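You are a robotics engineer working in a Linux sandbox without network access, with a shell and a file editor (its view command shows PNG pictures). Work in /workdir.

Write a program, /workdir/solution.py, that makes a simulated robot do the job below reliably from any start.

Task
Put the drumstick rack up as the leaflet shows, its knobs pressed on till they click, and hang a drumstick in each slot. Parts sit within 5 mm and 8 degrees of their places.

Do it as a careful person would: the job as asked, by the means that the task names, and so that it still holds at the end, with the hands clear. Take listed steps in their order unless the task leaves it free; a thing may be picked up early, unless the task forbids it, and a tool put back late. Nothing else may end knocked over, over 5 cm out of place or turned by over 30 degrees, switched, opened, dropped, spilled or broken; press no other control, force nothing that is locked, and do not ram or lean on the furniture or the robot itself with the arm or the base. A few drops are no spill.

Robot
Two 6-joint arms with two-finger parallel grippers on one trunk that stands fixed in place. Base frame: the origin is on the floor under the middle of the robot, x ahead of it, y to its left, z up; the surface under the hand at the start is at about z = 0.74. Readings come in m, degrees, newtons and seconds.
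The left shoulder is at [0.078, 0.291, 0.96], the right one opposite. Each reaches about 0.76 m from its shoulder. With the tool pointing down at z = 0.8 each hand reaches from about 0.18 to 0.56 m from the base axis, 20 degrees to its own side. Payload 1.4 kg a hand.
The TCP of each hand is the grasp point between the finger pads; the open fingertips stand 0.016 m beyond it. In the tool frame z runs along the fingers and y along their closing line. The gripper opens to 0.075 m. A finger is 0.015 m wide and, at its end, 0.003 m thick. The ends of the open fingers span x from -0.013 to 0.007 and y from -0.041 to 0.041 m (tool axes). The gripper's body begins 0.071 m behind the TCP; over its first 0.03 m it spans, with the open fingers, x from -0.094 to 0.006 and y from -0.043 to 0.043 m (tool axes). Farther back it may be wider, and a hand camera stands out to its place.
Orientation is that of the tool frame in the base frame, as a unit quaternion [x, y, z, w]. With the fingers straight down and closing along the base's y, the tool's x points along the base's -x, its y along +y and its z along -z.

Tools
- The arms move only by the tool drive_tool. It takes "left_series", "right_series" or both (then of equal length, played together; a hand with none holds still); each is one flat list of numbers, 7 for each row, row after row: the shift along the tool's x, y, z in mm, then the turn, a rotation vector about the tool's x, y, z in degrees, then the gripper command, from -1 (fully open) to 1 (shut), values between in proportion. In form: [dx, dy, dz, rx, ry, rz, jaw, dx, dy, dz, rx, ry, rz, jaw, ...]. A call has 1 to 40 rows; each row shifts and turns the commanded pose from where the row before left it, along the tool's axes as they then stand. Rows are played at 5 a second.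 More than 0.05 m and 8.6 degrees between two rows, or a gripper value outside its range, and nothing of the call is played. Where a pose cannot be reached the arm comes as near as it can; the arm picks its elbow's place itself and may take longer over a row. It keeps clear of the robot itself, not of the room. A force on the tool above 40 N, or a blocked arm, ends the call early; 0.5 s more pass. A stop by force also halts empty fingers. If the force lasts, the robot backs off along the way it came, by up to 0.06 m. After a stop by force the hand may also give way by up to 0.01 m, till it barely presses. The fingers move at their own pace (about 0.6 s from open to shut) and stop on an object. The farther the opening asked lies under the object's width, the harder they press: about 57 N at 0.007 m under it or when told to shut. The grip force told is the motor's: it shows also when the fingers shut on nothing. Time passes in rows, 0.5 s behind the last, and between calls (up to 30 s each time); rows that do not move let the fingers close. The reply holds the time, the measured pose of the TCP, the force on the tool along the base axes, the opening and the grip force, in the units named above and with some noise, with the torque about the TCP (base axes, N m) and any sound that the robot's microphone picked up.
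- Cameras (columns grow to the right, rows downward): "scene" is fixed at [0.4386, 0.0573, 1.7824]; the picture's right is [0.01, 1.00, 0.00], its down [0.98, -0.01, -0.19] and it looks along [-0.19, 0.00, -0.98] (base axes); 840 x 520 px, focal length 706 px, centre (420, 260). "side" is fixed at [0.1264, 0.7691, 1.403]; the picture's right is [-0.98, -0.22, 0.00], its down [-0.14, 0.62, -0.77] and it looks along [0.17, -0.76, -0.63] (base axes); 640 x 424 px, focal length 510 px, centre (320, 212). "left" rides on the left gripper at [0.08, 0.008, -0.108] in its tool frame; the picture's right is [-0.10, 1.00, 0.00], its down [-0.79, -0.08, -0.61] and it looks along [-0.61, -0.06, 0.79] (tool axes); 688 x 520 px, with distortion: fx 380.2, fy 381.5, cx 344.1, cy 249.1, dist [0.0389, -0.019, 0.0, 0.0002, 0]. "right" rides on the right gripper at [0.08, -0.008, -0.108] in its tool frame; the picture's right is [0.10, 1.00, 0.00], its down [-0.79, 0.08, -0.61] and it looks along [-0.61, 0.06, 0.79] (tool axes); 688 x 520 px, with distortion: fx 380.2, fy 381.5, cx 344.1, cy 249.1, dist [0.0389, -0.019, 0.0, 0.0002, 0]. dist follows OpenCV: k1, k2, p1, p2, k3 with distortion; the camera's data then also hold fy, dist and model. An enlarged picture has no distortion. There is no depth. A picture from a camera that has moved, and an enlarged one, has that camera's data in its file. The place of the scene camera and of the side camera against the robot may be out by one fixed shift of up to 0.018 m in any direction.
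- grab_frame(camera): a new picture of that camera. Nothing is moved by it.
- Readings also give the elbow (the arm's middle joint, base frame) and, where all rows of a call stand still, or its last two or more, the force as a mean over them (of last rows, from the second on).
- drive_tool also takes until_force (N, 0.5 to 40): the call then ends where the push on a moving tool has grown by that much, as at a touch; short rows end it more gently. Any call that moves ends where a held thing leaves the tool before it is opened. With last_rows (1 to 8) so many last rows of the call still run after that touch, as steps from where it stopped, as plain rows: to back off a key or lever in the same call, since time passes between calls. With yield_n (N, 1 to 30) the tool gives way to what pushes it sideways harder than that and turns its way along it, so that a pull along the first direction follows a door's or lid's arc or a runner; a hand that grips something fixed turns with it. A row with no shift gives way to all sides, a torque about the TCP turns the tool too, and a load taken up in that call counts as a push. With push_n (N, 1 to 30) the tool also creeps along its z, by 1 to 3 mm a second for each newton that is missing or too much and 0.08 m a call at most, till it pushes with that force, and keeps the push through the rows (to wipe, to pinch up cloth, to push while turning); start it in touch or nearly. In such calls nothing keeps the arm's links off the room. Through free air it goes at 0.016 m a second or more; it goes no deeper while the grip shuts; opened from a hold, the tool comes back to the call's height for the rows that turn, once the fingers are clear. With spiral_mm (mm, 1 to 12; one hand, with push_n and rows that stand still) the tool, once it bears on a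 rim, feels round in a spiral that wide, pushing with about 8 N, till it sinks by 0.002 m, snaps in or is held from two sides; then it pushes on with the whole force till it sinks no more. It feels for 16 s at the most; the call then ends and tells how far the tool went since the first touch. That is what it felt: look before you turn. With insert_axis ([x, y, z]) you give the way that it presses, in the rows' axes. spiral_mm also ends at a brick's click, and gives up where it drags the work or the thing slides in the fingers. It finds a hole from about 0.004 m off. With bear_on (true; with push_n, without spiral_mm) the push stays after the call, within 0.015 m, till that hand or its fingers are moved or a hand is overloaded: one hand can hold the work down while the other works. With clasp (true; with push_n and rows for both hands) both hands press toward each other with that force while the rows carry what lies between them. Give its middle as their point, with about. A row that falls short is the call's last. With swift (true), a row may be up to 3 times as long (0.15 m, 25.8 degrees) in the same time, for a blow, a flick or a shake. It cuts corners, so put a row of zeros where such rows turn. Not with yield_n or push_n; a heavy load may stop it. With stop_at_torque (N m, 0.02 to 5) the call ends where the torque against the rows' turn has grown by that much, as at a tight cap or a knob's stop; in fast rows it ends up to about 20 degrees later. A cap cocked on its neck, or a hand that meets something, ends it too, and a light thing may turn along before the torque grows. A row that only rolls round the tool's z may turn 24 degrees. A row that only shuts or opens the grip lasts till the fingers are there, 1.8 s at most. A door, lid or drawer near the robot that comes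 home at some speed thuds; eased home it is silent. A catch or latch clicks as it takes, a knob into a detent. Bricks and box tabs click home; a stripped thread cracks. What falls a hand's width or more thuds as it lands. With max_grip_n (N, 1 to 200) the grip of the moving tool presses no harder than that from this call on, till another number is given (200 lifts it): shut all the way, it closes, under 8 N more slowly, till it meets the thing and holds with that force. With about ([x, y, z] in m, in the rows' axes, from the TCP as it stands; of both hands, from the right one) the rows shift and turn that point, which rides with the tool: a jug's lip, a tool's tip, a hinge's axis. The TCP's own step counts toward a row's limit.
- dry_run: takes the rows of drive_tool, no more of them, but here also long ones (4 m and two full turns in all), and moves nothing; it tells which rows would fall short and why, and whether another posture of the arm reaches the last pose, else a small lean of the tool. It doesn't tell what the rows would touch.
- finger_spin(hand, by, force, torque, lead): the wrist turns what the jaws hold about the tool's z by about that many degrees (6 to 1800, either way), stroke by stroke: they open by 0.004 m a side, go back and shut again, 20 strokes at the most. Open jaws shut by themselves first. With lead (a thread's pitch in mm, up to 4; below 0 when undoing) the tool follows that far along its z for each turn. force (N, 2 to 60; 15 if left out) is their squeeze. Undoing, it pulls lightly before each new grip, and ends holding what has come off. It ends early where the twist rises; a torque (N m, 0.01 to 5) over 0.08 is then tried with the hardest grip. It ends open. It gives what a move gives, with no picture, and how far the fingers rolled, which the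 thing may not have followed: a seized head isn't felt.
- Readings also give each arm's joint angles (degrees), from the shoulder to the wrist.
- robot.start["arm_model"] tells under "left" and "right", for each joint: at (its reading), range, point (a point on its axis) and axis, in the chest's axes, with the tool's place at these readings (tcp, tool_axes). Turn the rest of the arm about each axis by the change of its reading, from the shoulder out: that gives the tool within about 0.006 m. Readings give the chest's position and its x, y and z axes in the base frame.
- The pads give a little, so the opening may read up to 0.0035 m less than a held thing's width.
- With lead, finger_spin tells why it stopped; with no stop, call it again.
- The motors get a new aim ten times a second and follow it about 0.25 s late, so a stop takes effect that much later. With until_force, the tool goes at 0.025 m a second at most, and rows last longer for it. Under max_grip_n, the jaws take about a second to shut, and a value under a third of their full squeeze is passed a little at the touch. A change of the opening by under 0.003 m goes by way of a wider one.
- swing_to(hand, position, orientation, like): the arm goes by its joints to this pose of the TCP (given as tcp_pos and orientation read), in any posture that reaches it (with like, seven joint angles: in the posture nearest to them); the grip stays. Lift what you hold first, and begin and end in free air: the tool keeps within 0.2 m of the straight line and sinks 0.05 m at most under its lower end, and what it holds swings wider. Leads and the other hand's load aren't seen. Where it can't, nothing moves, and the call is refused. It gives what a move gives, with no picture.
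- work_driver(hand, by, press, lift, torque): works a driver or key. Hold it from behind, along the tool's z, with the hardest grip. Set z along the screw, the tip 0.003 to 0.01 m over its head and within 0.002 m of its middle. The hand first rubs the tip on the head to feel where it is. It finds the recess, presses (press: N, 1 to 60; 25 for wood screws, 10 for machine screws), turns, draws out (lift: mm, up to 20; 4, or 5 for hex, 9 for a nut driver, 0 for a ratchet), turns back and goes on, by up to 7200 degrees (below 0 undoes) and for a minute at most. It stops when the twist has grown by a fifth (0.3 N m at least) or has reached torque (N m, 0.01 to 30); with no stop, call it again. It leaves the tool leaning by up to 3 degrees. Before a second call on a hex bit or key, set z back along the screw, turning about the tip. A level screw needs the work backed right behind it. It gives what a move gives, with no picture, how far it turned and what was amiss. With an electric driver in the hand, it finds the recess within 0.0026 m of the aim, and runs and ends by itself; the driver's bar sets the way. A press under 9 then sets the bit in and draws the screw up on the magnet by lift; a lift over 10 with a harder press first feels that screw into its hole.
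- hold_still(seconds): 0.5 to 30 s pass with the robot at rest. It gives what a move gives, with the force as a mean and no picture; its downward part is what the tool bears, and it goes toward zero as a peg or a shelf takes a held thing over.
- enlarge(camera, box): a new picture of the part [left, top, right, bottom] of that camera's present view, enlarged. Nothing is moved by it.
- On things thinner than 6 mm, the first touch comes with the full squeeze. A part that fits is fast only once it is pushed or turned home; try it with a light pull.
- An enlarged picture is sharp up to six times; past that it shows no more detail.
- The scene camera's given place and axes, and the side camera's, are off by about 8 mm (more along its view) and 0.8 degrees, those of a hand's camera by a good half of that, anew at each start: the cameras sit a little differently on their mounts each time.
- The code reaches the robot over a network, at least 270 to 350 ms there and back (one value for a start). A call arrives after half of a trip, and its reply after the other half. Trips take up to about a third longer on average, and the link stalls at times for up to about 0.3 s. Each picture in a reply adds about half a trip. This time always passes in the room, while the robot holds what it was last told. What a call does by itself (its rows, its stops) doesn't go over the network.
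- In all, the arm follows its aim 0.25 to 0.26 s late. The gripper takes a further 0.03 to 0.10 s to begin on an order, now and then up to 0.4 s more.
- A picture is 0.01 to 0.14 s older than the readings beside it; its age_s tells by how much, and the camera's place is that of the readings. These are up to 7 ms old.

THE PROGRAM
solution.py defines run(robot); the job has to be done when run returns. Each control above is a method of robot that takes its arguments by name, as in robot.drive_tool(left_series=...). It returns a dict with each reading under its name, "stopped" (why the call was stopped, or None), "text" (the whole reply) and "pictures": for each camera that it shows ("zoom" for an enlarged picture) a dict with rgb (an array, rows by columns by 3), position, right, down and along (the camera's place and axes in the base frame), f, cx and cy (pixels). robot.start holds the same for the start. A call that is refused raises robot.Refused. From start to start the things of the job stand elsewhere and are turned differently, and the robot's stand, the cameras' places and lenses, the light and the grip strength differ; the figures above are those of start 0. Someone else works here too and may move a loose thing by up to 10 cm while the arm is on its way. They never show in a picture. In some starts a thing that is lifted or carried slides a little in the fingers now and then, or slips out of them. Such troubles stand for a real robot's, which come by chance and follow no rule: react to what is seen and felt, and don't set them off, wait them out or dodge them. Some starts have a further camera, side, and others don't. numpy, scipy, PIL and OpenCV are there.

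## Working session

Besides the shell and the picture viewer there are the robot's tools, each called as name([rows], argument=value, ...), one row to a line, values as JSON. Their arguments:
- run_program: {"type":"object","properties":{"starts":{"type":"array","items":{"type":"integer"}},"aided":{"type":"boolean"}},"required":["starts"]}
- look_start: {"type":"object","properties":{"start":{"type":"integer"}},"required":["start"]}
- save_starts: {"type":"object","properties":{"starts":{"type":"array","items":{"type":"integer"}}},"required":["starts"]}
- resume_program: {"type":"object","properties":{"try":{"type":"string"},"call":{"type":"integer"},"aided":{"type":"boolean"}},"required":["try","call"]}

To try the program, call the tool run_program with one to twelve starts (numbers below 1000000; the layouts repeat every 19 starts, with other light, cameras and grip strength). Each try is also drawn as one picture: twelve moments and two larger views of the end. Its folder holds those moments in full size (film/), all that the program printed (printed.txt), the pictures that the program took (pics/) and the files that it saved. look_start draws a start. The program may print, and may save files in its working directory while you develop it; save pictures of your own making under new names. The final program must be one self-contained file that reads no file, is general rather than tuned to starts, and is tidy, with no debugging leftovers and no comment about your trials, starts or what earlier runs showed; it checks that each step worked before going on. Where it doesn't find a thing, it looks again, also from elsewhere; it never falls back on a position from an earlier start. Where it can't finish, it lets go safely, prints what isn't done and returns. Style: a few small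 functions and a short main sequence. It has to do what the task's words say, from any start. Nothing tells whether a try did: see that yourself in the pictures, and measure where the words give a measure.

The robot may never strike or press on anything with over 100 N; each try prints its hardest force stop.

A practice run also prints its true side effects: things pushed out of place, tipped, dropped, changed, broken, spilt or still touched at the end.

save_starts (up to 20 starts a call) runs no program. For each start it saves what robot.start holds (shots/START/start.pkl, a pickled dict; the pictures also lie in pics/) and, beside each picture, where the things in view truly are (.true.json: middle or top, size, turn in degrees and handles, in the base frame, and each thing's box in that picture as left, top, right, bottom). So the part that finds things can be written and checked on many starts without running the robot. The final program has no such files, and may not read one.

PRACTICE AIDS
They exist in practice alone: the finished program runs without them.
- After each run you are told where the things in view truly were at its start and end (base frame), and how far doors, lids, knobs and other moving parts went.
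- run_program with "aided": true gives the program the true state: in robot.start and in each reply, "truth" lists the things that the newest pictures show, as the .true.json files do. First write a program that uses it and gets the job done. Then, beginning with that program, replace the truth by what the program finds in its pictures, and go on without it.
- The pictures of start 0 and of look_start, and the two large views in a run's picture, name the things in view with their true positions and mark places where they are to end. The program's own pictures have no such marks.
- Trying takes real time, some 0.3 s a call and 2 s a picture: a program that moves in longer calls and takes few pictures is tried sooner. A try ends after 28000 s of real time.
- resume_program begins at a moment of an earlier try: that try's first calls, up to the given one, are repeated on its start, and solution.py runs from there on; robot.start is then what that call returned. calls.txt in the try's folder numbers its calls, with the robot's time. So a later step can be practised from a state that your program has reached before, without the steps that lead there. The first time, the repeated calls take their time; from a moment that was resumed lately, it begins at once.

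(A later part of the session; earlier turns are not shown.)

```bash
cd /workdir; cat src/30_vision.py src/40_arm.py
```

```text
# ---------------------------------------------------------------- pictures

def ramp(value, low, high):
    return np.clip((value - low) / (high - low), 0, 1)


def likeness(rgb, colour):
    """From 0 to 1, how much these pixels look like the named material."""
    r, g, b = np.moveaxis(rgb, -1, 0)
    total = r + g + b + 15
    red, yellow = (r - g) / total, (g - b) / total
    if colour == "yellow":
        return ramp(yellow, 0.12, 0.19) * ramp(red, 0.25, 0.18)
    if colour == "red":
        return ramp(red - yellow, 0.10, 0.20)
    if colour == "skin":
        return ramp(red + yellow, 0.06, 0.10) * ramp(yellow, 0.19, 0.15) * ramp(red - yellow, 0.25, 0.18) * ramp(total, 110, 170)
    if colour == "black":
        return ramp(total, 330, 240) * ramp(np.abs(r - b), 45, 25)
    return ramp(yellow, 0.24, 0.14) * ramp(red, 0.14, 0.08)


def sample(image, pixels):
    """Interpolated values at an array of pixel places."""
    places = np.float32(pixels).reshape(len(pixels), -1, 2)
    values = cv2.remap(image, places, None, cv2.INTER_LINEAR, borderMode=cv2.BORDER_REPLICATE)
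    return values.reshape(pixels.shape[:-1] + image.shape[2:])


def told_pose(picture):
    return frame(np.array(picture["position"]) * 1000, np.array(picture["along"]), np.array(picture["down"]))


class View:
    """An undistorted picture with its camera and the depths that are expected in it."""

    def __init__(self, picture, camera):
        self.camera, self.f = camera, picture["f"]
        self.centre = np.array([picture["cx"], picture["cy"]]) - 0.5
        rgb = np.ascontiguousarray(picture["rgb"])
        self.size = np.array(rgb.shape[1::-1])
        if "dist" in picture:
            lens, ideal = (np.array([[self.f, 0, self.centre[0]], [0, fy, self.centre[1]], [0, 0, 1]])
                           for fy in (picture["fy"], self.f))
            maps = cv2.initUndistortRectifyMap(lens, np.array(picture["dist"], float), None, ideal,
                                               rgb.shape[1::-1], cv2.CV_32FC1)
            rgb = cv2.remap(rgb, *maps, cv2.INTER_CUBIC, borderMode=cv2.BORDER_REPLICATE)
        self.rgb = cv2.GaussianBlur(np.float32(rgb), (0, 0), 0.7)
        self.depths = self.backdrop = np.full(rgb.shape[:2], 1e5, np.float32)

    def project(self, points):
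        local = apply(inv(self.camera.pose), points)
        return self.centre + self.f * local[..., :2] / np.maximum(local[..., 2:], 1), local[..., 2]

    def rays(self, pixels):
        flat = (np.asarray(pixels) - self.centre) / self.f
        return np.concatenate([flat, np.ones_like(flat[..., :1])], -1) @ self.camera.pose[:3, :3].T

    def on_plane(self, pixels, height):
        eye, rays = self.camera.point(), self.rays(pixels)
        return eye + rays * (height - eye[2]) / np.minimum(rays[..., 2:], -1e-3)

    def holds(self, pixels, border=5):
        return ((pixels > border) & (pixels < self.size - 1 - border)).all(-1)

    def shade(self, bodies):
        """Draws a rough depth picture of the bodies, from far to near."""
        faces = []
        for body in bodies:
            eye = apply(inv(body.pose), self.camera.point())
            for solid in (s for s in body.solids if s.hides):
                front = solid.facing(eye) > 0
                for group in (solid.quads[front[1:-1]], solid.a[[0, -1]][front[[0, -1], 0]]):
                    pixels, depth = self.project(apply(body.pose, group))
                    ahead = (depth > 25).all(1) & ((pixels.max(1) > 0) & (pixels.min(1) < self.size)).all(1)
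                    faces += zip(depth[ahead].mean(1), np.int32(pixels[ahead].round()))
        image = np.full_like(self.backdrop, 1e5)
        for depth, corners in sorted(faces, key=lambda face: -face[0]):
            cv2.fillPoly(image, [corners], float(depth))
        self.depths = np.minimum(image, self.backdrop)

    def frozen(self, screens):
        """A copy that keeps the camera, and what stands in its way, as they are now."""
        view = copy.copy(self)
        view.shade(screens)
        view.backdrop, view.camera = cv2.erode(view.depths, np.ones((7, 7))), Body("camera", self.camera.pose)
        return view

    def contour(self, body, solid, step=5):
        """A solid's visible silhouette: points in space and in the picture, outward normals, depths."""
        ends = apply(body.pose, solid.outline(apply(inv(body.pose), self.camera.point())))
        far = np.maximum(norm(ends - self.camera.point(), axis=2).mean(1), 50)
        across = norm(np.cross(ends[:, 1] - ends[:, 0], unit(ends.mean(1) - self.camera.point())), axis=1)
        run = np.r_[0, np.cumsum(across * self.f / far + 1e-6)]
        step = max(step, run[-1] / 600)
        place = np.interp(np.arange(step / 2, run[-1], step), run, np.arange(len(run)))
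        start, end = ends[place.astype(int)].transpose(1, 0, 2)
        points = start + (end - start) * (place % 1)[:, None]
        pixels, depth = self.project(points)
        normals = unit(self.project(points + 0.1 * unit(end - start))[0] - pixels)[:, ::-1] * [-1, 1]
        column, row = np.int32(np.clip(pixels + 3 * normals + 0.5, 0, self.size - 1)).T
        keep = self.holds(pixels) & (depth > 25) & (self.depths[row, column] > depth - 8)
        return points[keep], pixels[keep], normals[keep], depth[keep]

    def nearest_edges(self, pixels, normals, colour, reach):
        """How far along each normal the best edge of that material lies, and how clear it is."""
        steps = np.arange(-int(2 * reach) - 4, int(2 * reach) + 5)
        line = pixels[:, None] + steps[:, None] * normals[:, None]
        sideways = 1.5 * normals[:, None, ::-1] * [1, -1]
        profile = sum(sample(self.rgb, line + k * sideways) for k in (-1, 0, 1)) / 3
        change = (profile[:, 2:] - profile[:, :-2])[:, 1:-1]
        grey = change.mean(-1)
        strength = np.sqrt(grey ** 2 + 2 * ((change - grey[..., None]) ** 2).sum(-1))
        like = likeness(profile, colour)
        clear = strength / (strength + 20) * like[:, :-4] * (1 - 0.6 * like[:, 4:]) * (strength > 4)
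        if colour in ("black", "bore"):
            clear *= grey > 0
        before, here, after = strength[:, :-2], strength[:, 1:-1], strength[:, 2:]
        clear, steps = clear[:, 1:-1] * (here >= before) * (here > after), steps[3:-3]
        best = np.arange(len(pixels)), np.argmax(clear * np.exp(-0.5 * (steps / reach) ** 2), axis=1)
        fine = 0.5 * (after - before)[best] / np.maximum((2 * here - before - after)[best], 1e-3)
        return steps[best[1]] + np.clip(fine, -0.5, 0.5), clear[best]


def match_outline(view, body, doubt):
    """Compares a body's visible outline with the edges, as far out as its twist's doubt says.

    Gives the information on that twist, the pull on it, and which outline points lie on edges.
    """
    information, pull, hits = np.zeros((6, 6)), np.zeros(6), []
    for solid in (s for s in body.solids if s.colour):
        points, pixels, normals, depth = view.contour(body, solid)
        if not len(points):
            continue
        local = np.c_[normals * view.f, -((pixels - view.centre) * normals).sum(1)] / depth[:, None]
        gradients = local @ view.camera.pose[:3, :3].T
        rows = np.c_[gradients, np.radians(np.cross(points, gradients))]
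        reach = np.sqrt(np.clip((rows @ doubt * rows).sum(1).mean(), 1.5 ** 2, 30 ** 2))
        offsets, clear = view.nearest_edges(pixels, normals, solid.colour, reach)
        sigma = np.hypot(0.5, solid.slack * view.f / depth)
        found = (clear > 0.08) & (np.abs(offsets) < 2 * reach - 2.4 + 1.5 * sigma)
        trust = clear * ramp(found.mean(), 0.1, 0.5) / (1 + offsets ** 2 / (sigma ** 2 + reach ** 2 / 3)) ** 2
        weights = trust / sigma ** 2 / (1 + trust.sum() / 12)
        information += rows.T @ (rows * weights[:, None])
        pull += rows.T @ (weights * offsets)
        hits.extend(found)
    return information, pull, hits


class Belief:
    """A joint Gaussian estimate of the states of some bodies, refined by pictures."""

    def __init__(self):
        self.part, self.covariance, self.play, self.hits = {}, np.zeros((0, 0)), np.zeros(0), {}

    def track(self, body, doubt, play=0):
        """Begins anew with a body: doubt is its spread now, play its shift between two looks."""
        if body not in self.part:
            self.part[body] = slice(len(self.play), len(self.play) + len(doubt))
            self.covariance, self.play = (np.pad(a, (0, len(doubt))) for a in (self.covariance, self.play))
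        self.play[self.part[body]] = play
        self.fade(self.part[body], 0, doubt)

    def fade(self, part, keep, doubt):
        """Keeps a share of what is known of a part of the state; the rest reverts to the doubt."""
        self.covariance[part] *= keep
        self.covariance[:, part] *= keep
        self.covariance[part, part] += (1 - keep ** 2) * np.diag(np.square(doubt))

    def slopes(self, body):
        rows = self.slopes(body.parent) if body.parent else np.zeros((6, len(self.play)))
        if body in self.part:
            rows[:, self.part[body]] = body.slopes()
        return rows

    def update(self, measure, rounds):
        """An iterated Kalman update; each round says how much of the doubt and the play to search.

        Play that the measures do not call for is taken out again.
        """
        starts = {body: body.state for body in self.part}
        moved, slack, strain = np.zeros((3, len(self.play)))
        for doubt, play in rounds:
            information, pull = measure(doubt ** 2 * self.covariance + np.diag(play * self.play) ** 2)
            for _ in range(2):
                slack = (slack * strain / 2) ** 2 * (doubt < 0.4) + ((play + 0.03) * self.play) ** 2
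                prior = self.covariance + np.diag(slack)
                gain = inv(np.eye(len(moved)) + information @ prior)
                strain = gain @ (pull + information @ moved)
            moved = prior @ strain
            for body, part in self.part.items():
                body.step(starts[body], moved[part])
        self.covariance = (prior @ gain + gain.T @ prior) / 2

    def fit(self, views, bodies):
        """Moves all that is tracked till the bodies' outlines match the views' edges."""
        def measure(doubt):
            slopes = {body: self.slopes(body) for body in bodies + [view.camera for view in views]}
            information, pull = np.zeros_like(doubt), np.zeros(len(doubt))
            for view, body in itertools.product(views, bodies):
                relative = slopes[body] - slopes[view.camera]
                known, drawn, self.hits[view, body] = match_outline(view, body, relative @ doubt @ relative.T)
                information, pull = information + relative.T @ known @ relative, pull + relative.T @ drawn
            return information, pull

        self.hits = {}
        self.update(measure, ((1.3, 0), (0.8, 0), (0.5, 0), (0.3, 1), (0.15, 0.7), (0.07, 0.35), (0, 0), (0, 0)))

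    def match(self, *bodies):
        """The share of the bodies' outline on edges in the last fit; low if little of it showed."""
        hits = [hit for (_, seen), found in self.hits.items() if seen in bodies for hit in found]
        return float(sum(hits) / (len(hits) + 3))

    def between(self, body, other, point):
        """The slopes and the covariance of a body's twist about a point, relative to another body."""
        slopes = inv(twist_slopes(np.eye(3), point)) @ (self.slopes(body) - self.slopes(other))
        return slopes, slopes @ self.covariance @ slopes.T

    def aim(self, view, bodies):
        """Brings a poorly known camera near enough for a fit; tells whether that was needed."""
        slopes, doubt = self.between(view.camera, bodies[0], view.camera.point())
        if np.trace(doubt[3:, 3:]) < 0.8:
            return False
        twist, weighted = search_camera(view, bodies, doubt), slopes.T / np.square([8, 8, 8, 1.5, 1.5, 1.5])
        self.update(lambda _: (weighted @ slopes, weighted @ twist), [(0, 0)])
        return True


def search_camera(view, bodies, doubt):
    """The camera's twist with which the colours beside the bodies' outlines suit best."""
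    random, mean = np.random.default_rng(0), np.zeros(6)
    for gap in (14, 11, 8, 6, 4, 3):
        twists = random.multivariate_normal(mean, doubt, 1500, check_valid="ignore")
        axes = Rotation.from_rotvec(twists[:, 3:], degrees=True).as_matrix() @ view.camera.pose[:3, :3]
        score = np.zeros(len(twists))
        for body in bodies:
            colour = body.solids[0].colour
            points, _, normals, _ = view.contour(body, body.solids[0], 12)
            if len(points):
                like = -likeness(view.rgb, "yellow") if colour == "steel" else likeness(view.rgb, colour)
                like = cv2.GaussianBlur(like, (0, 0), 0.6 * gap)
                local = (points - view.camera.point() - twists[:, None, :3]) @ axes
                pixels = view.centre + view.f * local[..., :2] / local[..., 2:]
                score += (sample(like, pixels - gap * normals) - sample(like, pixels + gap * normals)).sum(1)
        best = twists[np.argsort(score)[-40:]]
        mean, doubt = best[-10:].mean(0), 1.2 * np.cov(best.T) + 0.05 * doubt
    return mean


def edge_field(image):
    """Edge directions as doubled angles, weighted by a saturating edge strength."""
    dx, dy = (cv2.Sobel(image, cv2.CV_32F, k, 1 - k).reshape(*image.shape[:2], -1) for k in (1, 0))
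    power = (dx * dx + dy * dy).mean(-1, keepdims=True)
    return np.dstack([(dx * dx - dy * dy).mean(-1), (2 * dx * dy).mean(-1)]) / (power + 30 ** 2)


def stencil(body, scale):
    """What edge_field and the colour map show around a body seen from above, as a kernel."""
    half = int(norm(body.cloud()[:, :2], axis=1).max() / scale) + 6
    mask = np.zeros((8 * half + 4,) * 2, np.uint8)
    for faces in (body.solids[0].quads.reshape(-1, 4, 3), body.solids[0].a[:1]):
        for face in np.int32(4 * (apply(body.pose, faces)[..., :2] / scale + half) + 2):
            cv2.fillPoly(mask, [face], 255)
    mask = cv2.GaussianBlur(cv2.resize(np.float32(mask), None, fx=0.25, fy=0.25, interpolation=cv2.INTER_AREA),
                            (0, 0), 0.6)
    edges = edge_field(mask / 15)
    inside = mask / 255
    around = cv2.dilate(inside, np.ones((7, 7))) - inside
    return np.dstack([edges / norm(edges, axis=2).sum(), 0.5 * inside / inside.sum() - 0.25 * around / around.sum()])


def plan_view(view, grid, colour):
    """Edges and the material's likeness on a level grid of points, and where these are in view."""
    pixels, depth = view.project(grid)
    seen = view.holds(pixels) & (depth > 30) & (sample(cv2.erode(view.depths, np.ones((5, 5))), pixels) > depth + 10)
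    blur = 0.4 * norm(grid[0, 1] - grid[0, 0]) * view.f / max(np.median(depth), 200)
    flat = sample(cv2.GaussianBlur(view.rgb, (0, 0), blur), pixels)
    return np.dstack([edge_field(flat), likeness(flat, colour) - 0.4, seen]) * seen[..., None]


def spot(views, kind, rest, yaws, area, taken):
    """Likely poses, best first, of a thing that rests as given, in the area and off taken points."""
    scale, middle = np.clip(np.ptp(Body(kind).cloud()) / 80, 2.5, 6), Z * Body(kind, rest).middle()
    xs, ys = (np.arange(low, high, scale) for low, high in zip(*area))
    grid = np.dstack([*np.meshgrid(xs, ys), np.zeros((len(ys), len(xs)))]) + middle
    free = cKDTree(taken[:, :2]).query(grid[..., :2], distance_upper_bound=7)[0] > 7
    total = sum(plan_view(view, grid, SHAPES[kind][0].colour) for view in views)
    field = np.float32(total[..., :3] / (total[..., 3:] + 0.2) * free[..., None])
    best, best_yaw = np.full(free.shape, -1, np.float32), np.zeros(free.shape)
    for yaw in yaws:
        kernel = stencil(Body(kind, turn(Z * yaw) @ rest), scale)
        score = sum(cv2.filter2D(field[..., k], -1, kernel[..., k], borderType=cv2.BORDER_CONSTANT) for k in range(3))
        best_yaw[score > best] = yaw
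        best = np.maximum(best, score)
    peaks = map(tuple, np.argwhere((best == cv2.dilate(best, np.ones((int(18 / scale) * 2 + 1,) * 2))) & (best > 0.25)))
    return [shift(grid[peak] - middle) @ turn(Z * best_yaw[peak]) @ rest
            for peak in sorted(peaks, key=lambda peak: -best[peak])]


# ---------------------------------------------------------------- arms

class Setback(Exception):
    """A step did not go as planned."""


# An arm's errors: joint offsets, joint give per N m, base twist, tool twist, joint backlash.
BACKLASH = [0.06, 0.06, 0.06, 0.15, 0.15, 0.15]
ARM_DOUBT = ([0.8, 0.8, 0.8, 3, 3, 3] + [0, 0.08, 0.12, 0.4, 0.6, 0] + [9, 4, 4, 0.4, 0.6, 0.3]
             + [0.6, 0.6, 0.6, 0.3, 0.3, 0.3] + BACKLASH)
ARM_USUAL = np.r_[np.zeros(6), 0, 0.05, 0.1, 0.5, 0.8, 0, np.zeros(18)]
STIFFNESS = np.array([80, 80, 80, 10, 10, 10]) * 1000 * np.radians(1) ** 2
FULL_OPENING = 75


class Arm(Body):
    """As a body an arm is its gripper; its state is the errors between readings and truth."""

    def __init__(self, hand, start):
        super().__init__("gripper", ARM_USUAL)
        self.hand, self.jaw, self.load, self.grasp = hand, FULL_OPENING, None, None
        self.links = [Body(kind) for kind in ("upper arm", "forearm", "wrist")]
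        self.read(start)
        self.told_mount = inv(self.reading) @ told_pose(start["pictures"][hand])
        self.camera, self.grip = Body(hand, self.told_mount, self), Body("grip", parent=self)

    def read(self, reply):
        reading = shift(np.array(reply[self.hand + "_tcp_pos"]) * 1000)
        reading[:3, :3] = Rotation.from_quat(reply[self.hand + "_orientation"]).as_matrix()
        self.opening = reply[self.hand + "_opening"] * 1000
        self.force = np.array(reply.get(self.hand + "_mean force", reply[self.hand + "_wrist_force"]))
        self.solids = gripper_solids(round(self.opening))
        self.stand(reading)

    def stand(self, reading):
        self.reading, self.q = reading, joints_for(self.hand, reading)
        self.step(self.state, 0)

    def step(self, start, change):
        self.state = start + change
        shoulder = shift([60, -300 * SIDE[self.hand], 920])
        self.base, self.tip = nudged(shoulder, self.state[12:18]) @ inv(shoulder), nudged(np.eye(4), self.state[18:24])
        self.chain = self.true_links(self.q)
        for link, pose in zip(self.links, self.chain[1:]):
            link.state = pose

    @property
    def pose(self):
        return self.chain[-1]

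    def joint_errors(self, q):
        return self.state[:6] + self.state[6:12] * gravity_torques(self.hand, q) + self.state[24:]

    def true_links(self, q):
        *links, tool = (self.base @ link for link in link_poses(self.hand, q + self.joint_errors(q)))
        return links + [tool @ self.tip]

    def joints(self, tool):
        """The joint readings at which the tool truly has this pose; None if out of reach."""
        true = joints_for(self.hand, inv(self.base) @ tool @ inv(self.tip))
        if joint_room(true - self.state[:6]) < -3:
            return None
        q = true - self.joint_errors(true - self.state[:6])
        return q if joint_room(q) > 0 else None

    def looking(self, target, distance, yaw, pitch, roll=0, aside=0):
        """The tool's pose with the target in the part of the picture that the fingers leave free."""
        return tool_pose(target, yaw, pitch, roll) @ shift(distance * unit(np.r_[0.4, aside, -1]) - self.camera.state[:3, 3])

    def slopes(self):
        axes = joint_axes(self.hand, self.chain)
        joints = np.c_[np.radians(np.cross(np.array(self.chain)[:6, :3, 3], axes)), axes].T
        return np.c_[joints, joints * gravity_torques(self.hand, self.q),
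                     twist_slopes(np.eye(3), self.chain[0][:3, 3] - 40 * Z),
                     twist_slopes(self.pose[:3, :3], self.point()), joints]

    def rows(self, readings, pace):
        """Rows of drive_tool that lead through these readings; pace 1 is the fastest."""
        rows = []
        for start, end in itertools.pairwise([self.reading, *readings]):
            twist = twist_between(start, end)
            count = int(max(norm(twist[:3]) / 45, norm(twist[3:]) / 8) / pace) + 1
            poses = [nudged(start, twist * k / count) for k in range(count + 1)]
            rows += [twist_between(np.eye(4), inv(a) @ b) for a, b in itertools.pairwise(poses)]
        return rows
```

```bash
cd /workdir; cat src/50_cell.py src/60_find.py
```

```text
# ---------------------------------------------------------------- the robot and what it knows

SCENE_DOUBT = (13, 13, 18, 0.8, 0.8, 0.8)


class Cell:
    """The robot, with its estimate of its arms and of the things that it has found."""

    def __init__(self, robot):
        self.robot, self.belief, self.things, self.fixtures = robot, Belief(), [], []
        self.left, self.right = self.arms = [Arm(hand, robot.start) for hand in SIDE]
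        self.scene = Body("scene", told_pose(robot.start["pictures"]["scene"]))
        self.wide = {camera: View(robot.start["pictures"][camera.kind], camera)
                     for camera in (self.scene, self.left.camera, self.right.camera)}
        self.level, self.pedestal = Body("level", shift(Z * BOARD_TOP)), Body("pedestal")
        self.belief.track(self.level, [0, 0, 8, 0, 0, 0])
        self.belief.track(self.scene, SCENE_DOUBT)
        for arm in self.arms:
            self.belief.track(arm, ARM_DOUBT, np.r_[np.zeros(24), BACKLASH] * 3)
            for scale in (1.5, 1):
                self.wide[arm.camera].shade([arm])
                align([self.wide[arm.camera]], [arm], scale * np.array([4, 4, 4, 0.2, 0.2, 0.2]), arm.camera)

    def all(self, kind):
        return [thing for thing in self.things if thing.kind == kind]

    def loose(self, kind):
        return [thing for thing in self.all(kind) if thing.parent is self.level]

    @property
    def board(self):
        return self.all("board")[0]

    @property
    def pan(self):
        return self.all("pan")[0]

    def other(self, arm):
        return self.right if arm is self.left else self.left

    @property
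    def limbs(self):
        return [self.pedestal, *self.arms, *self.left.links, *self.right.links]

    def put(self, thing, parent, doubt, play=0, pose=None):
        """Notes that a thing now goes with that parent."""
        pose = thing.pose if pose is None else pose
        thing.parent, thing.state = parent, inv(parent.pose) @ pose
        self.belief.track(thing, doubt, play)

    def add(self, thing):
        self.things.append(thing)
        self.put(thing, self.level, LYING_DOUBT[thing.kind], LYING_PLAY if thing.kind != "board" else 0)

    def picture(self, camera, points=None):
        """A new view from a camera, enlarged about the points if they are given."""
        if points is None:
            picture = self.robot.grab_frame(camera=camera.kind)["pictures"][camera.kind]
        else:
            full, pixels = self.wide[camera].size, self.wide[camera].project(points)[0]
            size = full * np.clip(((np.ptp(pixels, axis=0) + 50) / full).max(), 0.2, 0.95)
            corner = np.clip((pixels.min(0) + pixels.max(0) - size) / 2, 0, full - size)
            box = np.int32([*corner, *(corner + size)]).tolist()
            picture = self.robot.enlarge(camera=camera.kind, box=box)["pictures"]["zoom"]
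        if camera.parent:
            camera.parent.stand(told_pose(picture) @ inv(camera.parent.told_mount))
        return View(picture, camera)

    def study(self, *views):
        """Refines the estimate of everything by these fresh views."""
        for view in views:
            view.shade(self.limbs + self.things)
            if view.camera.parent and self.belief.aim(view, [t for t in self.things if t.kind in LANDMARKS]):
                view.shade(self.limbs + self.things)
        self.belief.fit(views, self.things + [self.pedestal])

    def drive(self, arm, rows, **options):
        """Plays the rows; a stop that was not asked for, or the load's loss, is a setback."""
        before = arm.q
        for first in range(0, len(rows), 40):
            series = [round(float(v), 3) for row in rows[first:first + 40]
                      for v in (*row, 1 - 2 * arm.jaw / FULL_OPENING)]
            reply = self.robot.drive_tool(**{arm.hand + "_series": series}, **options)
            if reply["stopped"]:
                break
        for each in self.arms:
            each.read(reply)
        keep, end = np.exp(-norm(arm.q - before) / 40), self.belief.part[arm].stop
        self.belief.fade(slice(end - 6, end), keep, BACKLASH)
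        arm.step(np.r_[arm.state[:24], keep * arm.state[24:]], 0)
        if arm.load and arm.opening < 3:
            raise Setback(f"the {arm.load.kind} slipped out of the fingers")
        if reply["stopped"] and not {"until_force", "push_n"} & set(options):
            raise Setback(reply["stopped"])
        return reply


# ---------------------------------------------------------------- moving

STILL = [np.zeros(6)]
LEVERS = np.array([8, 8, 7, 4.5, 4, 4])
SAFE_GAP = 15


def box_gap(points, low, high):
    beyond = np.maximum(low - points, points - high)
    return norm(np.maximum(beyond, 0), axis=1) + np.minimum(beyond.max(1), 0)


def segment_gap(points, start, end):
    share = np.clip((points - start) @ (end - start) / norm(end - start) ** 2, 0, 1)
    return norm(points - start - share[:, None] * (end - start), axis=1)


def cloud_tree(bodies):
    return cKDTree(np.vstack([np.zeros(3)] + [body.cloud() for body in bodies]))


class Room:
    """Judges how clear an arm would be of the things, the leaflet, the table and the robot."""

    def __init__(self, cell, arm, ignore=(), alone=False):
        other = cell.other(arm)
        self.arm, self.to_board = arm, inv(cell.board.pose)
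        self.things = cloud_tree(t for t in cell.things + cell.fixtures if t not in (cell.board, arm.load, *ignore))
        self.other = cloud_tree([] if alone else [other, *other.links])
        self.link_clouds = [Body(link.kind).cloud() for link in arm.links[1:]]
        self.carry(arm.opening, arm.load and apply(inv(arm.pose), arm.load.cloud()))

    def carry(self, opening, load=None):
        clouds = [solid.cloud for solid in gripper_solids(round(opening))]
        self.fine, self.palm = np.vstack(clouds[:2] + ([] if load is None else [load])), np.vstack(clouds[2:])
        return self

    def gap(self, q):
        if q is None:
            return -np.inf
        turret, _, forearm, wrist, _, _, tool = self.arm.true_links(q)
        hand = apply(tool, np.vstack([self.fine, self.palm]))
        points = np.vstack([hand, *map(apply, (forearm, wrist), self.link_clouds)])
        x, _, z = (local := apply(self.to_board, points)).T
        gaps = np.min([self.things.query(points, distance_upper_bound=40)[0],
                       box_gap(local, (-150, -440, -99), (150, 440, 0)), z + 14,
                       0.866 * (150 - x) + 0.5 * (z + 8), 300 - x, 670 - z, 740 - np.abs(points[:, 1]),
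                       box_gap(points, (-80, -433, 0), (162, 433, 857))], axis=0)
        return min(gaps[:len(self.fine)].min(), gaps[len(self.fine):].min() - 4,
                   self.other.query(points[::2], distance_upper_bound=70)[0].min() - 25,
                   segment_gap(hand, turret[:3, 3], forearm[:3, 3]).min() - 60,
                   segment_gap(hand, turret[:3, 3], turret[:3, 3] - 130 * Z).min() - 65, hand[:, 0].min() - 40)

    def gap_at(self, tool):
        return self.gap(self.arm.joints(tool))


def joint_steps(start, end, step):
    return np.linspace(start, end, int(norm((end - start) * LEVERS) / step) + 2)[1:]


def route(room, start, goal):
    """Joint postures from start to goal with clear ways between, by growing a tree from each."""
    random, margin = np.random.default_rng(0), min(SAFE_GAP, room.gap(start) - 2, room.gap(goal) - 2)

    def clear(a, b):
        return all(room.gap(q) > min(SAFE_GAP, margin + 0.1 * norm((q - [start, goal]) * LEVERS, axis=1).min() - 1)
                   for q in random.permutation(joint_steps(a, b, 14)))

    def shortened(path):
        onward = next(k for k in range(len(path) - 1, 0, -1) if k == 1 or clear(path[0], path[k]))
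        return path[:1] + (shortened(path[onward:]) if onward < len(path) - 1 else path[-1:])

    trees, via = ([[start]], [[goal]]), (start + goal) / 2
    for attempt in range(600):
        if room.gap(via) > margin:
            paths = [min(tree, key=lambda path: norm((path[-1] - via) * LEVERS)) for tree in trees]
            reached = [clear(path[-1], via) for path in paths]
            if all(reached):
                return shortened(paths[0] + [via] + paths[1][::-1])
            for tree, path in itertools.compress(zip(trees, paths), reached):
                tree.append(path + [via])
        via = start + random.random() * (goal - start) + random.normal([0, -12, -4, 0, 0, 0], min(5 + attempt / 4, 30))
        via = np.clip(via, JOINT_LOW + 3, JOINT_HIGH - 3)
    raise Setback("no clear way for the arm")


def travel(cell, arm, tool):
    """Takes the tool to a pose on a way that is clear; the other arm makes room if it must."""
    room, goal = Room(cell, arm), arm.joints(tool)
    if goal is None:
        raise Setback("a pose is out of reach")
    if room.gap(goal) < min(SAFE_GAP, Room(cell, arm, alone=True).gap(goal)):
        travel(cell, cell.other(arm), parked(cell.other(arm)))
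        room = Room(cell, arm)
    steps = [q for a, b in itertools.pairwise(route(room, arm.q, goal)) for q in joint_steps(a, b, 22 if arm.load else 30)]
    cell.drive(arm, arm.rows([link_poses(arm.hand, q)[-1] for q in steps], 1) + STILL)


def glide(cell, arm, tool, pace=0.3, wait=1, **options):
    """Moves the tool straight to a pose nearby."""
    q = arm.joints(tool)
    reading = arm.reading @ inv(arm.pose) @ tool if q is None else link_poses(arm.hand, q)[-1]
    return cell.drive(arm, arm.rows([reading], pace) + STILL * wait, **options)


def settle(cell, arm, tool, points=((0, 0, 0),), within=0.8):
    """Glides to a pose till these points of the tool are where they should be."""
    for _ in range(5):
        if norm(apply(arm.pose, points) - apply(tool, points), axis=1).max() < within:
            break
        glide(cell, arm, tool, wait=2)


def set_jaw(cell, arm, opening, **options):
    if opening != arm.jaw or options:
        arm.jaw = opening
        cell.drive(arm, STILL * 2, **options)


def parked(arm):
    """A pose aside, from which the hand's camera overlooks its end of the board."""
    return tool_pose([280, -430 * SIDE[arm.hand], 1030], 35 * SIDE[arm.hand], 18)


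# ---------------------------------------------------------------- finding things

COUNTS = {"bar": 1, "board": 1, "pan": 1, "tray": 1, "post": 2, "knob": 2, "drumstick": 5}
LANDMARKS = ("bar", "board", "pan", "tray")
ALL_ROUND = range(0, 360, 10)
# For each kind: the ways it can rest on the board, each with the headings to try.
RESTS = {
    "board": [(np.eye(4), range(-21, 22, 3))],
    "pan": [(np.eye(4), range(-40, 41, 4))],
    "tray": [(np.eye(4), range(-40, 41, 5))],
    "bar": [(shift(Z * 6), range(0, 360, 4))],
    "post": [(frame(Z * 12, X, Y) @ shift(-Z * 80), range(0, 360, 5))],
    "knob": [(np.eye(4), [0]), (frame(Z * 11, X, Y) @ shift(-Z * 10), range(0, 360, 20)),
             (frame(Z * KNOB_HEIGHT, -Z, Y), [0])],
    "drumstick": [(frame(Z * 21, X - 0.07 * Z, Y) @ shift(Z * 54), range(0, 360, 8))],
}
LYING_DOUBT = {**dict.fromkeys(LANDMARKS, (8, 8, 0.2, 0.03, 0.03, 3)), "bar": (6, 6, 6, 2, 4, 3),
               "post": (6, 6, 7, 3, 3, 3), "knob": (5, 5, 1.5, 0.5, 0.5, 10), "drumstick": (6, 6, 4, 4, 4, 5)}
LYING_PLAY = (2.5, 2.5, 0, 0, 0, 1.5)
# Where a hand looks, to its side of the board's middle; from how far; its yaw, pitch and roll.
VIEWPOINTS = ((200, 430, 5, 12, 0), (60, 330, 45, 35, 10), (220, 300, -35, 3, 0), (100, 270, 10, 25, 45))


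def align(views, bodies, doubt, mover=None):
    """Fits by moving only the mover, or else the first body; tells how well the bodies match."""
    belief = Belief()
    belief.track(mover or bodies[0], doubt)
    belief.fit(views, bodies)
    return belief.match(*bodies)


def candidates(cell, views, kind, margin):
    """Likely poses of a loose thing, up to margin beside the board, each with a handicap."""
    corners = np.array([(0, -800), (760, 800)]) if kind == "board" or not cell.all("board") else cell.board.cloud()[:, :2]
    area, taken = (corners.min(0) - margin, corners.max(0) + margin), cloud_tree(cell.things * (kind == "post")).data
    for rank, (rest, yaws) in enumerate(RESTS[kind]):
        for pose in spot(views, kind, cell.level.pose @ rest, yaws, area, taken)[:COUNTS[kind] + 3]:
            yield pose, 0.15 * (rank > 0)
            if kind == "post":
                yield pose @ frame(Z * POST_LENGTH, -Z, -Y), 0


def search(cell, views, kinds, margin=10):
    """Decides anew where the loose things of these kinds lie, by what matches in all the views."""
    for view in views:
        align([view], cell.things, (4, 4, 4, 0.5, 0.5, 0.5), view.camera)
    for kind in kinds:
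        known = cell.loose(kind)
        cell.things = [thing for thing in cell.things if thing not in known]
        for view in views:
            view.shade(cell.things)
        found = [(align(views, [thing], np.zeros(6)) + 0.04, thing) for thing in known]
        for pose, handicap in candidates(cell, views, kind, margin):
            thing = Body(kind, pose)
            found.append((align(views, [thing], LYING_DOUBT[kind]) - handicap, thing))
        log(kind, [(round(m, 2), *t.point().round().astype(int).tolist()) for m, t in sorted(found, key=lambda entry: -entry[0])][:3*COUNTS[kind]+3])
        for match, thing in sorted(found, key=lambda entry: -entry[0]):
            apart = all(norm(thing.middle() - other.middle()) > 15 for other in cell.all(kind))
            if match > 0.45 and apart and len(cell.all(kind)) < COUNTS[kind]:
                (cell.things.append if thing in known else cell.add)(thing)


def overview(cell, number):
    """Frozen views of the board from one of the pairs of viewpoints."""
    aside, distance, yaw, pitch, roll = VIEWPOINTS[number]
    views = []
    for arm in cell.arms:
        s = SIDE[arm.hand]
        tool = arm.looking(cell.board.point(20, -s * aside), distance, s * yaw, pitch, s * roll)
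        if Room(cell, arm, alone=True).gap_at(tool) > 2 * SAFE_GAP:
            travel(cell, arm, tool)
            views.append(snapshot(cell, arm.camera))
    return views


def snapshot(cell, camera, points=None):
    view = cell.picture(camera, points)
    cell.study(view)
    return view.frozen(cell.limbs)


def survey(cell):
    """Finds the things, and learns the arms' errors by looking at them in several postures."""
    for arm in cell.arms:
        glide(cell, arm, parked(arm), pace=0.7)
    views = [cell.picture(camera) for camera in cell.wide]
    views[0].shade(cell.limbs[1:])
    for _ in range(2):
        align(views[:1], [cell.pedestal], SCENE_DOUBT, cell.scene)
    for kind in ("bar", "pan"):
        for pose, _ in list(candidates(cell, [views[0].frozen(cell.limbs)], kind, 0))[:1]:
            cell.add(Body(kind, pose))
    cell.study(views[0])
    cell.study(*views)
    views = [view.frozen(cell.limbs) for view in views]
    search(cell, views, LANDMARKS)
    search(cell, views + overview(cell, 0), COUNTS)
    for number in range(1, len(VIEWPOINTS)):
        overview(cell, number)
    cell.fixtures = [Body(thing.kind + " holder", thing.pose) for thing in cell.all("post") + cell.all("bar")]
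```

```bash
cd /workdir; cat src/70_handle.py src/80_build.py tmp/main3.py; cat dev/rec.py
```

```text
# ---------------------------------------------------------------- picking up

# The place on the thing and its width there, how much wider the fingers open, the hand's turn
# relative to the thing as it lies, and how far toward the fingertips the place lies.
Grasp = collections.namedtuple("Grasp", "place width spare yaw pitch roll depth")


def liking(grasp):
    return (1 - abs(grasp.pitch) / 200) * (1 - abs(grasp.roll) / 80) * 8 / grasp.depth


def grasps(*choices):
    return list(itertools.starmap(Grasp, itertools.product(*choices)))


PITCHES = (-38, -30, -24, -18, -13, -10, -7.5, -5, 0, 6, 12, 20, 28, 37, 46)
GRASPS = {
    "post": grasps([Z * 99, Z * 90], [12], [16], (0, 180), PITCHES, [0], (8.5, 12.5)),
    "bar": grasps([(-11, 26.5, 4.5), (-11, -26.5, 4.5)], [35], [13], (0, 180), PITCHES, [0], (8, 13))
    + grasps([(0, 26.5, 4.5), (0, -26.5, 4.5)], [48], [13], (90, -90), PITCHES, [0], (9, 13)),
    "knob": grasps([Z * 11], [22], [14], range(0, 360, 15), PITCHES, [0], [9]),
    "drumstick": grasps([Z * 2], [24], [9], (0, 180), PITCHES, (0, -10, 10, -20, 20), [8]),
}
LIFT = shift(Z * 45)


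def grasp_pose(thing, grasp):
    _, across, up = thing.pose[:3, :3].T
    if abs(up[2]) < 0.7:
        across, up = np.cross(Z, up), Z - up[2] * up
    return (frame(thing.point(*grasp.place), up * np.sign(up[2]), across) @ turn(X * grasp.roll)
            @ tool_pose(0, grasp.yaw, grasp.pitch) @ shift(-Z * grasp.depth))


def ease(room, tools, least):
    """How comfortably the tool can take all these poses; zero if no more than the least asked."""
    postures, worst = [], 12
    for tool in tools:
        postures.append(room.arm.joints(tool))
        if postures[-1] is None or (worst := min(worst, joint_room(postures[-1]) - 2)) <= least:
            return 0
    for q in postures:
        if (worst := min(worst, 4 * (room.gap(q) - 1))) <= least:
            return 0
    return worst


def best_way(room, ways, hold, least=0):
    """The easiest of some ways of the held thing, with its ease."""
    best = 0, None
    for way in ways:
        best = max(best, (ease(room, way @ hold, max(best[0], least)), way), key=lambda entry: entry[0])
    return best


def choose_grasp(cell, things, ways):
    """The ease, arm, thing and grasp with which best to pick one of the things up and take it on a way."""
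    best = 0, None, None, None
    for thing, arm in itertools.product(things, cell.arms):
        room = Room(cell, arm, [thing], alone=True)
        for grasp in sorted(GRASPS[thing.kind], key=liking, reverse=True):
            tool, least = grasp_pose(thing, grasp), best[0] / liking(grasp)
            if picking := ease(room.carry(grasp.width + grasp.spare), [tool, LIFT @ tool], least):
                if placing := best_way(room, ways, inv(thing.pose) @ tool, least)[0]:
                    best = min(picking, placing) * liking(grasp), arm, thing, grasp
    log("grasp", best[0], best[1] and (best[1].hand, best[2].kind, best[2].point()), best[3])
    return best


def confirm(cell, thing, *views):
    cell.study(*views)
    if cell.belief.match(thing) < 0.35:
        raise Setback(f"the {thing.kind} is not where it should be")


def pick(cell, arm, thing, grasp):
    """Grips a thing and lifts it, looking at it on the way in and in the fingers."""
    arm.jaw, arm.grasp = grasp.width + grasp.spare, grasp
    travel(cell, arm, LIFT @ grasp_pose(thing, grasp))
    confirm(cell, thing, cell.picture(arm.camera))
    glide(cell, arm, shift(Z * 24) @ grasp_pose(thing, grasp))
    confirm(cell, thing, cell.picture(arm.camera))
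    settle(cell, arm, grasp_pose(thing, grasp), within=1)
    log("at grasp", twist_between(arm.pose, grasp_pose(thing, grasp)), arm.force)
    set_jaw(cell, arm, 0)
    log("opening", arm.opening, arm.force)
    if not -5 < arm.opening - grasp.width < 2:
        raise Setback(f"the fingers missed the {thing.kind}")
    arm.load = thing
    cell.put(arm.grip, arm, (1.5, 0.6, 1.5, 1.5, 5, 1.5), (2, 0.2, 2, 0.5, 4, 0.5), arm.pose @ shift(Z * grasp.depth))
    cell.put(thing, arm.grip, np.zeros(6), pose=arm.pose @ inv(grasp_pose(thing, grasp)) @ thing.pose)
    glide(cell, arm, LIFT @ arm.pose, pace=0.2)
    confirm(cell, thing, cell.picture(arm.camera))


# ---------------------------------------------------------------- watching

def around(point, radius):
    return point + radius * np.vstack([np.eye(3), -np.eye(3)])


def watch(cell, arm, target, doubt):
    """Takes a hand's camera to where a look at the target will shrink this doubt the most."""
    room, other = Room(cell, arm).carry(FULL_OPENING), cell.other(arm)
    screens = cloud_tree([other, *other.links, *(t for t in cell.things if cell.pan not in (t, t.parent))])
    options = []
    for view in itertools.product((200, 260, 340, 430), range(-135, 136, 15), range(5, 70, 15), [0], (-0.5, 0, 0.5)):
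        tool = arm.looking(target, *view)
        if (q := arm.joints(tool)) is not None and joint_room(q) > 3:
            sight = apply(tool, arm.camera.state[:3, 3]) - target
            left = inv(inv(doubt) + (np.eye(3) - np.outer(unit(sight), unit(sight))) * (1000 / norm(sight)) ** 2)
            options.append((np.sqrt(np.diag(left) @ [1, 1, 0.5]) + norm((q - arm.q) * LEVERS) / 8000, q, tool, sight))
    for _, q, tool, sight in sorted(options, key=lambda option: option[0]):
        line = np.linspace(target, target + sight, 50)
        if (screens.query(line)[0] > np.linspace(4, 25, 50)).all() and room.gap(q) > 20:
            arm.jaw = FULL_OPENING
            log("watch", arm.hand, "from", sight)
            return travel(cell, arm, tool)
    raise Setback("no place to look from")


def sight_in(cell, arm, targets, tolerance):
    """Looks with both hands till the held thing's place is well known at these points of the rack."""
    helper = cell.other(arm)
    confirm(cell, arm.load, cell.picture(arm.camera))
    for _ in range(3):
        doubts = [(point, cell.belief.between(arm.load, cell.pan, point)[1][:3, :3]) for point in apply(cell.pan.pose, targets)]
        point, doubt = max(doubts, key=lambda entry: np.trace(entry[1]))
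        log("doubt", np.sqrt(np.diag(doubt)))
        if np.trace(doubt[:2, :2]) < tolerance ** 2:
            break
        watch(cell, helper, point, doubt)
        confirm(cell, cell.pan, cell.picture(helper.camera))
        cell.study(cell.picture(helper.camera, around(point + 10 * Z, 40)))


# ---------------------------------------------------------------- putting the rack up

BAR_SEAT = SOCKET_FLOOR + POST_SHOULDER
BAR_TOP, PIN_TIP = BAR_SEAT + BAR_THICK, SOCKET_FLOOR + POST_LENGTH
# How a part goes on the rack: the height of its seat over the pan's underside, its allowed spins,
# its way to the seat, the points where it must fit, and how well these must be known.
Fitting = collections.namedtuple("Fitting", "height spins way fits tolerance")
FITTINGS = {
    "post": Fitting(SOCKET_FLOOR, ALL_ROUND, [(0, 0, 46), (0, 0, 35), (0, 0, -2)], [(0, 0, SOCKET_TOP)], 0.5),
    "bar": Fitting(BAR_SEAT, [0], [(0, 0, 38), (0, 0, 26), (0, 0, -1)], [(0, y, PIN_TIP) for y in POST_Y], 0.6),
    "knob": Fitting(BAR_TOP, ALL_ROUND, [(0, 0, 28), (0, 0, 16), (0, 0, 0)], [(0, 0, PIN_TIP)], 0.5),
    "drumstick": Fitting(BAR_TOP + 6, [0, 180], [(-62, 0, 7), (-36, 0, 7), (0, 0, 7), (0, 0, 4)], [(0, 0, BAR_TOP)], 1.2),
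}
SEATS = ([("post", y) for y in POST_Y[::-1]] + [("bar", 0)] + [("knob", y) for y in POST_Y]
         + [("drumstick", y) for y in SLOT_Y])


def seat_ways(kind, y):
    """The ways to a seat, as poses relative to the pan; the last one is that of the hand's leaving."""
    fitting = FITTINGS[kind]
    places = np.vstack([fitting.way, LIFT[:3, 3]]) + [0, y, fitting.height]
    return [np.array([shift(place) @ turn(Z * spin) for place in places]) for spin in fitting.spins]


def misfit(cell, thing, y):
    """How far a thing is from its seat, in mm at the points where it must fit, and its lean."""
    fitting, pose = FITTINGS[thing.kind], inv(cell.pan.pose) @ thing.pose
    points = np.array(fitting.fits) * Y
    return norm(apply(pose, points) - points - [0, y, fitting.height], axis=1).max(), angle(pose[:3, 2], Z)


def holding(arm, pose):
    """The tool's pose at which the held thing has this pose."""
    return pose @ inv(arm.load.pose) @ arm.pose


def press(cell, arm, force):
    """Bears straight down on the held thing by straining the soft joints; tells whether it clicked."""
    sinks = -(inv(twist_slopes(np.eye(3), arm.load.point())) @ arm.slopes())[2, :6]
    strains = np.linspace(0, force * sinks / STIFFNESS, 7)
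    readings = [link_poses(arm.hand, arm.q + strain)[-1] for strain in (*strains[1:], *strains[::-1])]
    rows = arm.rows(readings, 1)
    for part in (rows[:6] + STILL * 2, rows[6:] + STILL * 2):
        reply = cell.drive(arm, part)
        log("press", force, arm.force, apply(inv(cell.pan.pose), arm.load.point()), arm.load.axis)
    return "click" in reply["text"]


def bring_home(cell, arm, y):
    thing, fitting = arm.load, FITTINGS[arm.load.kind]
    room = Room(cell, arm, alone=True).carry(arm.grasp.width + arm.grasp.spare)
    _, way = best_way(room, [cell.pan.pose @ way for way in seat_ways(thing.kind, y)], inv(thing.pose) @ arm.pose)
    if way is None:
        raise Setback(f"the {thing.kind} cannot be brought to its place in this grip")
    hover, entry, *onward, _ = inv(cell.pan.pose) @ way
    def show(tag, pose): log(tag, twist_between(cell.pan.pose @ pose, thing.pose), "F", arm.force)
    travel(cell, arm, holding(arm, cell.pan.pose @ shift(Z * 8) @ hover))
    show("arrived", hover)
    sight_in(cell, arm, np.array(fitting.fits) + Y * y, fitting.tolerance)
    show("seen", hover)
    points = apply(inv(arm.pose) @ thing.pose, np.array(fitting.fits) * Y)
    settle(cell, arm, holding(arm, cell.pan.pose @ entry), points)
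    confirm(cell, thing, *(cell.picture(each.camera) for each in cell.arms))
    settle(cell, arm, holding(arm, cell.pan.pose @ entry), points)
    show("entry", entry)
    for pose in onward:
        glide(cell, arm, holding(arm, cell.pan.pose @ pose), pace=0.08, wait=2)
        show("onward", pose)
    if thing.kind == "knob":
        for force in (4, 8, 12, 17, 23, 30):
            press(cell, arm, force)
            if misfit(cell, thing, y)[0] < 1.5:
                break
    confirm(cell, thing, *(cell.picture(each.camera) for each in cell.arms))
    log("misfit", misfit(cell, thing, y))


def let_go(cell, arm, parent, doubt, play):
    thing, arm.load = arm.load, None
    cell.put(thing, parent, doubt, play)
    set_jaw(cell, arm, arm.grasp.width + arm.grasp.spare)
    glide(cell, arm, LIFT @ arm.pose)


def install(cell, kind, y):
    ways = [cell.pan.pose @ way for way in seat_ways(kind, y)]
    _, arm, thing, grasp = choose_grasp(cell, cell.loose(kind), ways)
    if not arm:
        raise Setback(f"no {kind} can be reached")
    pick(cell, arm, thing, grasp)
    bring_home(cell, arm, y)
    let_go(cell, arm, cell.pan, (0.7, 0.7, 2.5, 1.5, 1.5, 0.5), (1, 1, 2, 2, 2, 2))
    confirm(cell, thing, *(cell.picture(each.camera) for each in cell.arms))
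    log("INSTALLED", kind, y, misfit(cell, thing, y), apply(inv(cell.pan.pose), thing.point()))


def run(robot):
    cell = restore(robot)
    if not cell:
        cell = Cell(robot)
        survey(cell)
        log([(t.kind[:4], *apply(inv(cell.board.pose), t.point()).round(1).tolist()) for t in cell.things])
    for kind, y in SEATS[sum(t.parent is cell.pan for t in cell.things):]:
        save(cell)
        for attempt in range(3):
            try:
                install(cell, kind, y)
                break
            except Setback as e:
                log("SETBACK", e)
                for arm in cell.arms:
                    if arm.load and arm.opening > 3: raise
                    if arm.load: cell.things.remove(arm.load); arm.load = None
                    arm.jaw = FULL_OPENING
                search(cell, overview(cell, 0) + overview(cell, 1), [kind])
        else: return

import pickle as _pickle, time as _time, traceback as _tb, cv2 as _cv2
_LOG=open('log.txt','w',buffering=1); _REC=open('rec.pkl','wb'); _N=[0,0.0]
np.set_printoptions(precision=2,suppress=True,linewidth=170)
_TRUTH={}
_MID={'post':(80,'rack post'),'bar':(4.5,'slotted bar'),'knob':(10,'post knob'),'drumstick':(-53.6,'chicken drumstick'),'pan':(17,'drip pan')}
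def log(*a): print('[%d %.0fs]'%tuple(_N),*a,file=_LOG)
def note(kind,**k): _pickle.dump((kind,_N[0],k,None),_REC); _REC.flush()
def _pack(r):
    r=dict(r); r['pictures']={c:{**p,'rgb':_cv2.imencode('.jpg',p['rgb'][...,::-1],[_cv2.IMWRITE_JPEG_QUALITY,98,_cv2.IMWRITE_JPEG_SAMPLING_FACTOR,_cv2.IMWRITE_JPEG_SAMPLING_FACTOR_444])[1]} for c,p in r.get('pictures',{}).items()}
    return r
class _Rec:
    def __init__(s,robot):
        s._r=robot; s.start=robot.start; s.Refused=robot.Refused; s.spent={}
        _pickle.dump(('start',0,{},_pack(robot.start)),_REC)
    def __getattr__(s,name):
        def call(**k):
            t=_time.time(); _N[0]+=1
            r=getattr(s._r,name)(**k)
            a=s.spent.setdefault(name,[0,0]); a[0]+=1; a[1]=round(a[1]+_time.time()-t,1)
            _N[1]=r.get('time_s',_N[1])
            _pickle.dump((name,_N[0],k,_pack(r)),_REC); _REC.flush()
            extra={a:b for a,b in r.items() if not a.startswith(('left_','right_','chest','left joints','right joints')) and a not in('text','time_s','pictures','truth') and b}
            if r.get('truth'): _TRUTH[_N[0]]=r['truth']
            if extra: log('   reply',name,extra)
            return r
        return call
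def _overlay(view,bodies):
    im=np.clip(view.rgb,0,255).astype('u1')
    for b in bodies:
        for s in b.solids:
            if not s.colour: continue
            P,px,n,d=view.contour(b,s)
            if not len(P): continue
            off,cl=view.nearest_edges(px,n,s.colour,1.5)
            hit=(cl>.08)&(abs(off)<.6+1.5*np.hypot(.5,s.slack*view.f/d))
            for p,h in zip(px,hit): _cv2.circle(im,tuple(np.int32(p*16)),14,(0,255,0) if h else (0,0,255),-1,_cv2.LINE_AA,4)
    return im
_study=Cell.study; _picture=Cell.picture
def _pic(c,*a,**k):
    v=_picture(c,*a,**k); v.n=_N[0]; return v
def _st(c,*views,**k):
    before={b:b.pose for b in c.arms+c.things}; t=_time.time()
    r=_study(c,*views,**k)
    for v in views:
        im=_overlay(v,c.things+[c.pedestal]); _cv2.putText(im,str(getattr(v,'n',0)),(4,22),0,.8,(255,0,255),2)
        _cv2.imwrite('v%03d.jpg'%getattr(v,'n',0),im[...,::-1])
    log('  study',[v.camera.kind for v in views],' '.join('%s:%.2f'%(b.kind[:4],c.belief.match(b)) for b in c.things if c.belief.match(b)>0),
        ' '.join('%s%s'%(a.hand[0].upper(),(a.point()-before[a][:3,3]).round(1).tolist()) for a in c.arms),'%.1fs'%(_time.time()-t))
    T=[t for v in views for t in _TRUTH.get(getattr(v,'n',0),[])];o=[]
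    for b in c.things:
        if b.kind in _MID and c.belief.match(b)>0:
            E=[(b.point(0,0,_MID[b.kind][0])-np.array(t['centre'])*1000,t) for t in T if t['name']==_MID[b.kind][1]]
            if E:
                e,t=min(E,key=lambda e:norm(e[0]))
                if 2.5<norm(e)<30 or b.parent.kind=='grip': o.append('%s%s'%(b.kind[:4],e.round(1).tolist())+(' yaw %s tilt %s (est %.0f)'%(t['yaw'],t.get('tilt'),angle(b.axis,Z)) if b.parent is not c.level else ''))
    for a in c.arms:
        if a.load: o.append('GRIP %s'%twist_between(shift(Z*a.grasp.depth),a.grip.state).round(1).tolist())
    if o: log('     err',*o)
    return r
Cell.study=_st; Cell.picture=_pic
_run=run
def run(robot):
    r=_Rec(robot); t=_time.time()
    try: _run(r)
    except Exception: log(_tb.format_exc()); print("EXC",_tb.format_exc().splitlines()[-1])
    finally: log('real %.0f s'%(_time.time()-t),r.spent,'cpu %.0f'%_time.process_time())
def save(cell):
    """dev: store the cell so that resume_program can go on from this call"""
    cell.drive(cell.left,STILL)
    bodies=[];ids={}
    def enc(v):
        if isinstance(v,(Body,Belief,View)):
            if id(v) not in ids:
                ids[id(v)]=len(bodies);bodies.append(None);i=ids[id(v)]
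                bodies[i]=(type(v).__name__,{k:enc(x) for k,x in v.__dict__.items() if k not in('solids','hits','rgb','depths','backdrop')})
            return ('@',ids[id(v)])
        if isinstance(v,list): return ('L',[enc(x) for x in v])
        if isinstance(v,dict): return ('D',[(enc(k),enc(x)) for k,x in v.items()])
        if isinstance(v,Grasp): return ('G',tuple(v))
        return ('V',v)
    top={k:enc(v) for k,v in cell.__dict__.items() if k!='robot'}
    _pickle.dump((top,bodies),open('cell_%d.pkl'%round(_N[1]*10),'wb'));log('SAVED call',_N[0])
def restore(robot):
    import glob
    f=sorted(glob.glob('/workdir/runs/*/cell_%d.pkl'%round(robot.start['time_s']*10)))
    if not f: return None
    top,bodies=_pickle.load(open(f[-1],'rb'));objs=[object.__new__(globals()[n]) for n,_ in bodies]
    def dec(e):
        t,v=e
        return objs[v] if t=='@' else Grasp(*v) if t=='G' else [dec(x) for x in v] if t=='L' else {dec(k):dec(x) for k,x in v} if t=='D' else v
    for o,(n,d) in zip(objs,bodies):
        o.__dict__.update({k:dec(v) for k,v in d.items()})
        if isinstance(o,Body): o.solids=SHAPES.get(o.kind,[])
    cell=object.__new__(Cell);cell.__dict__.update({k:dec(v) for k,v in top.items()});cell.robot=robot
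    for a in cell.arms: a.read(robot.start)
    log('restored',f[-1]);return cell
```

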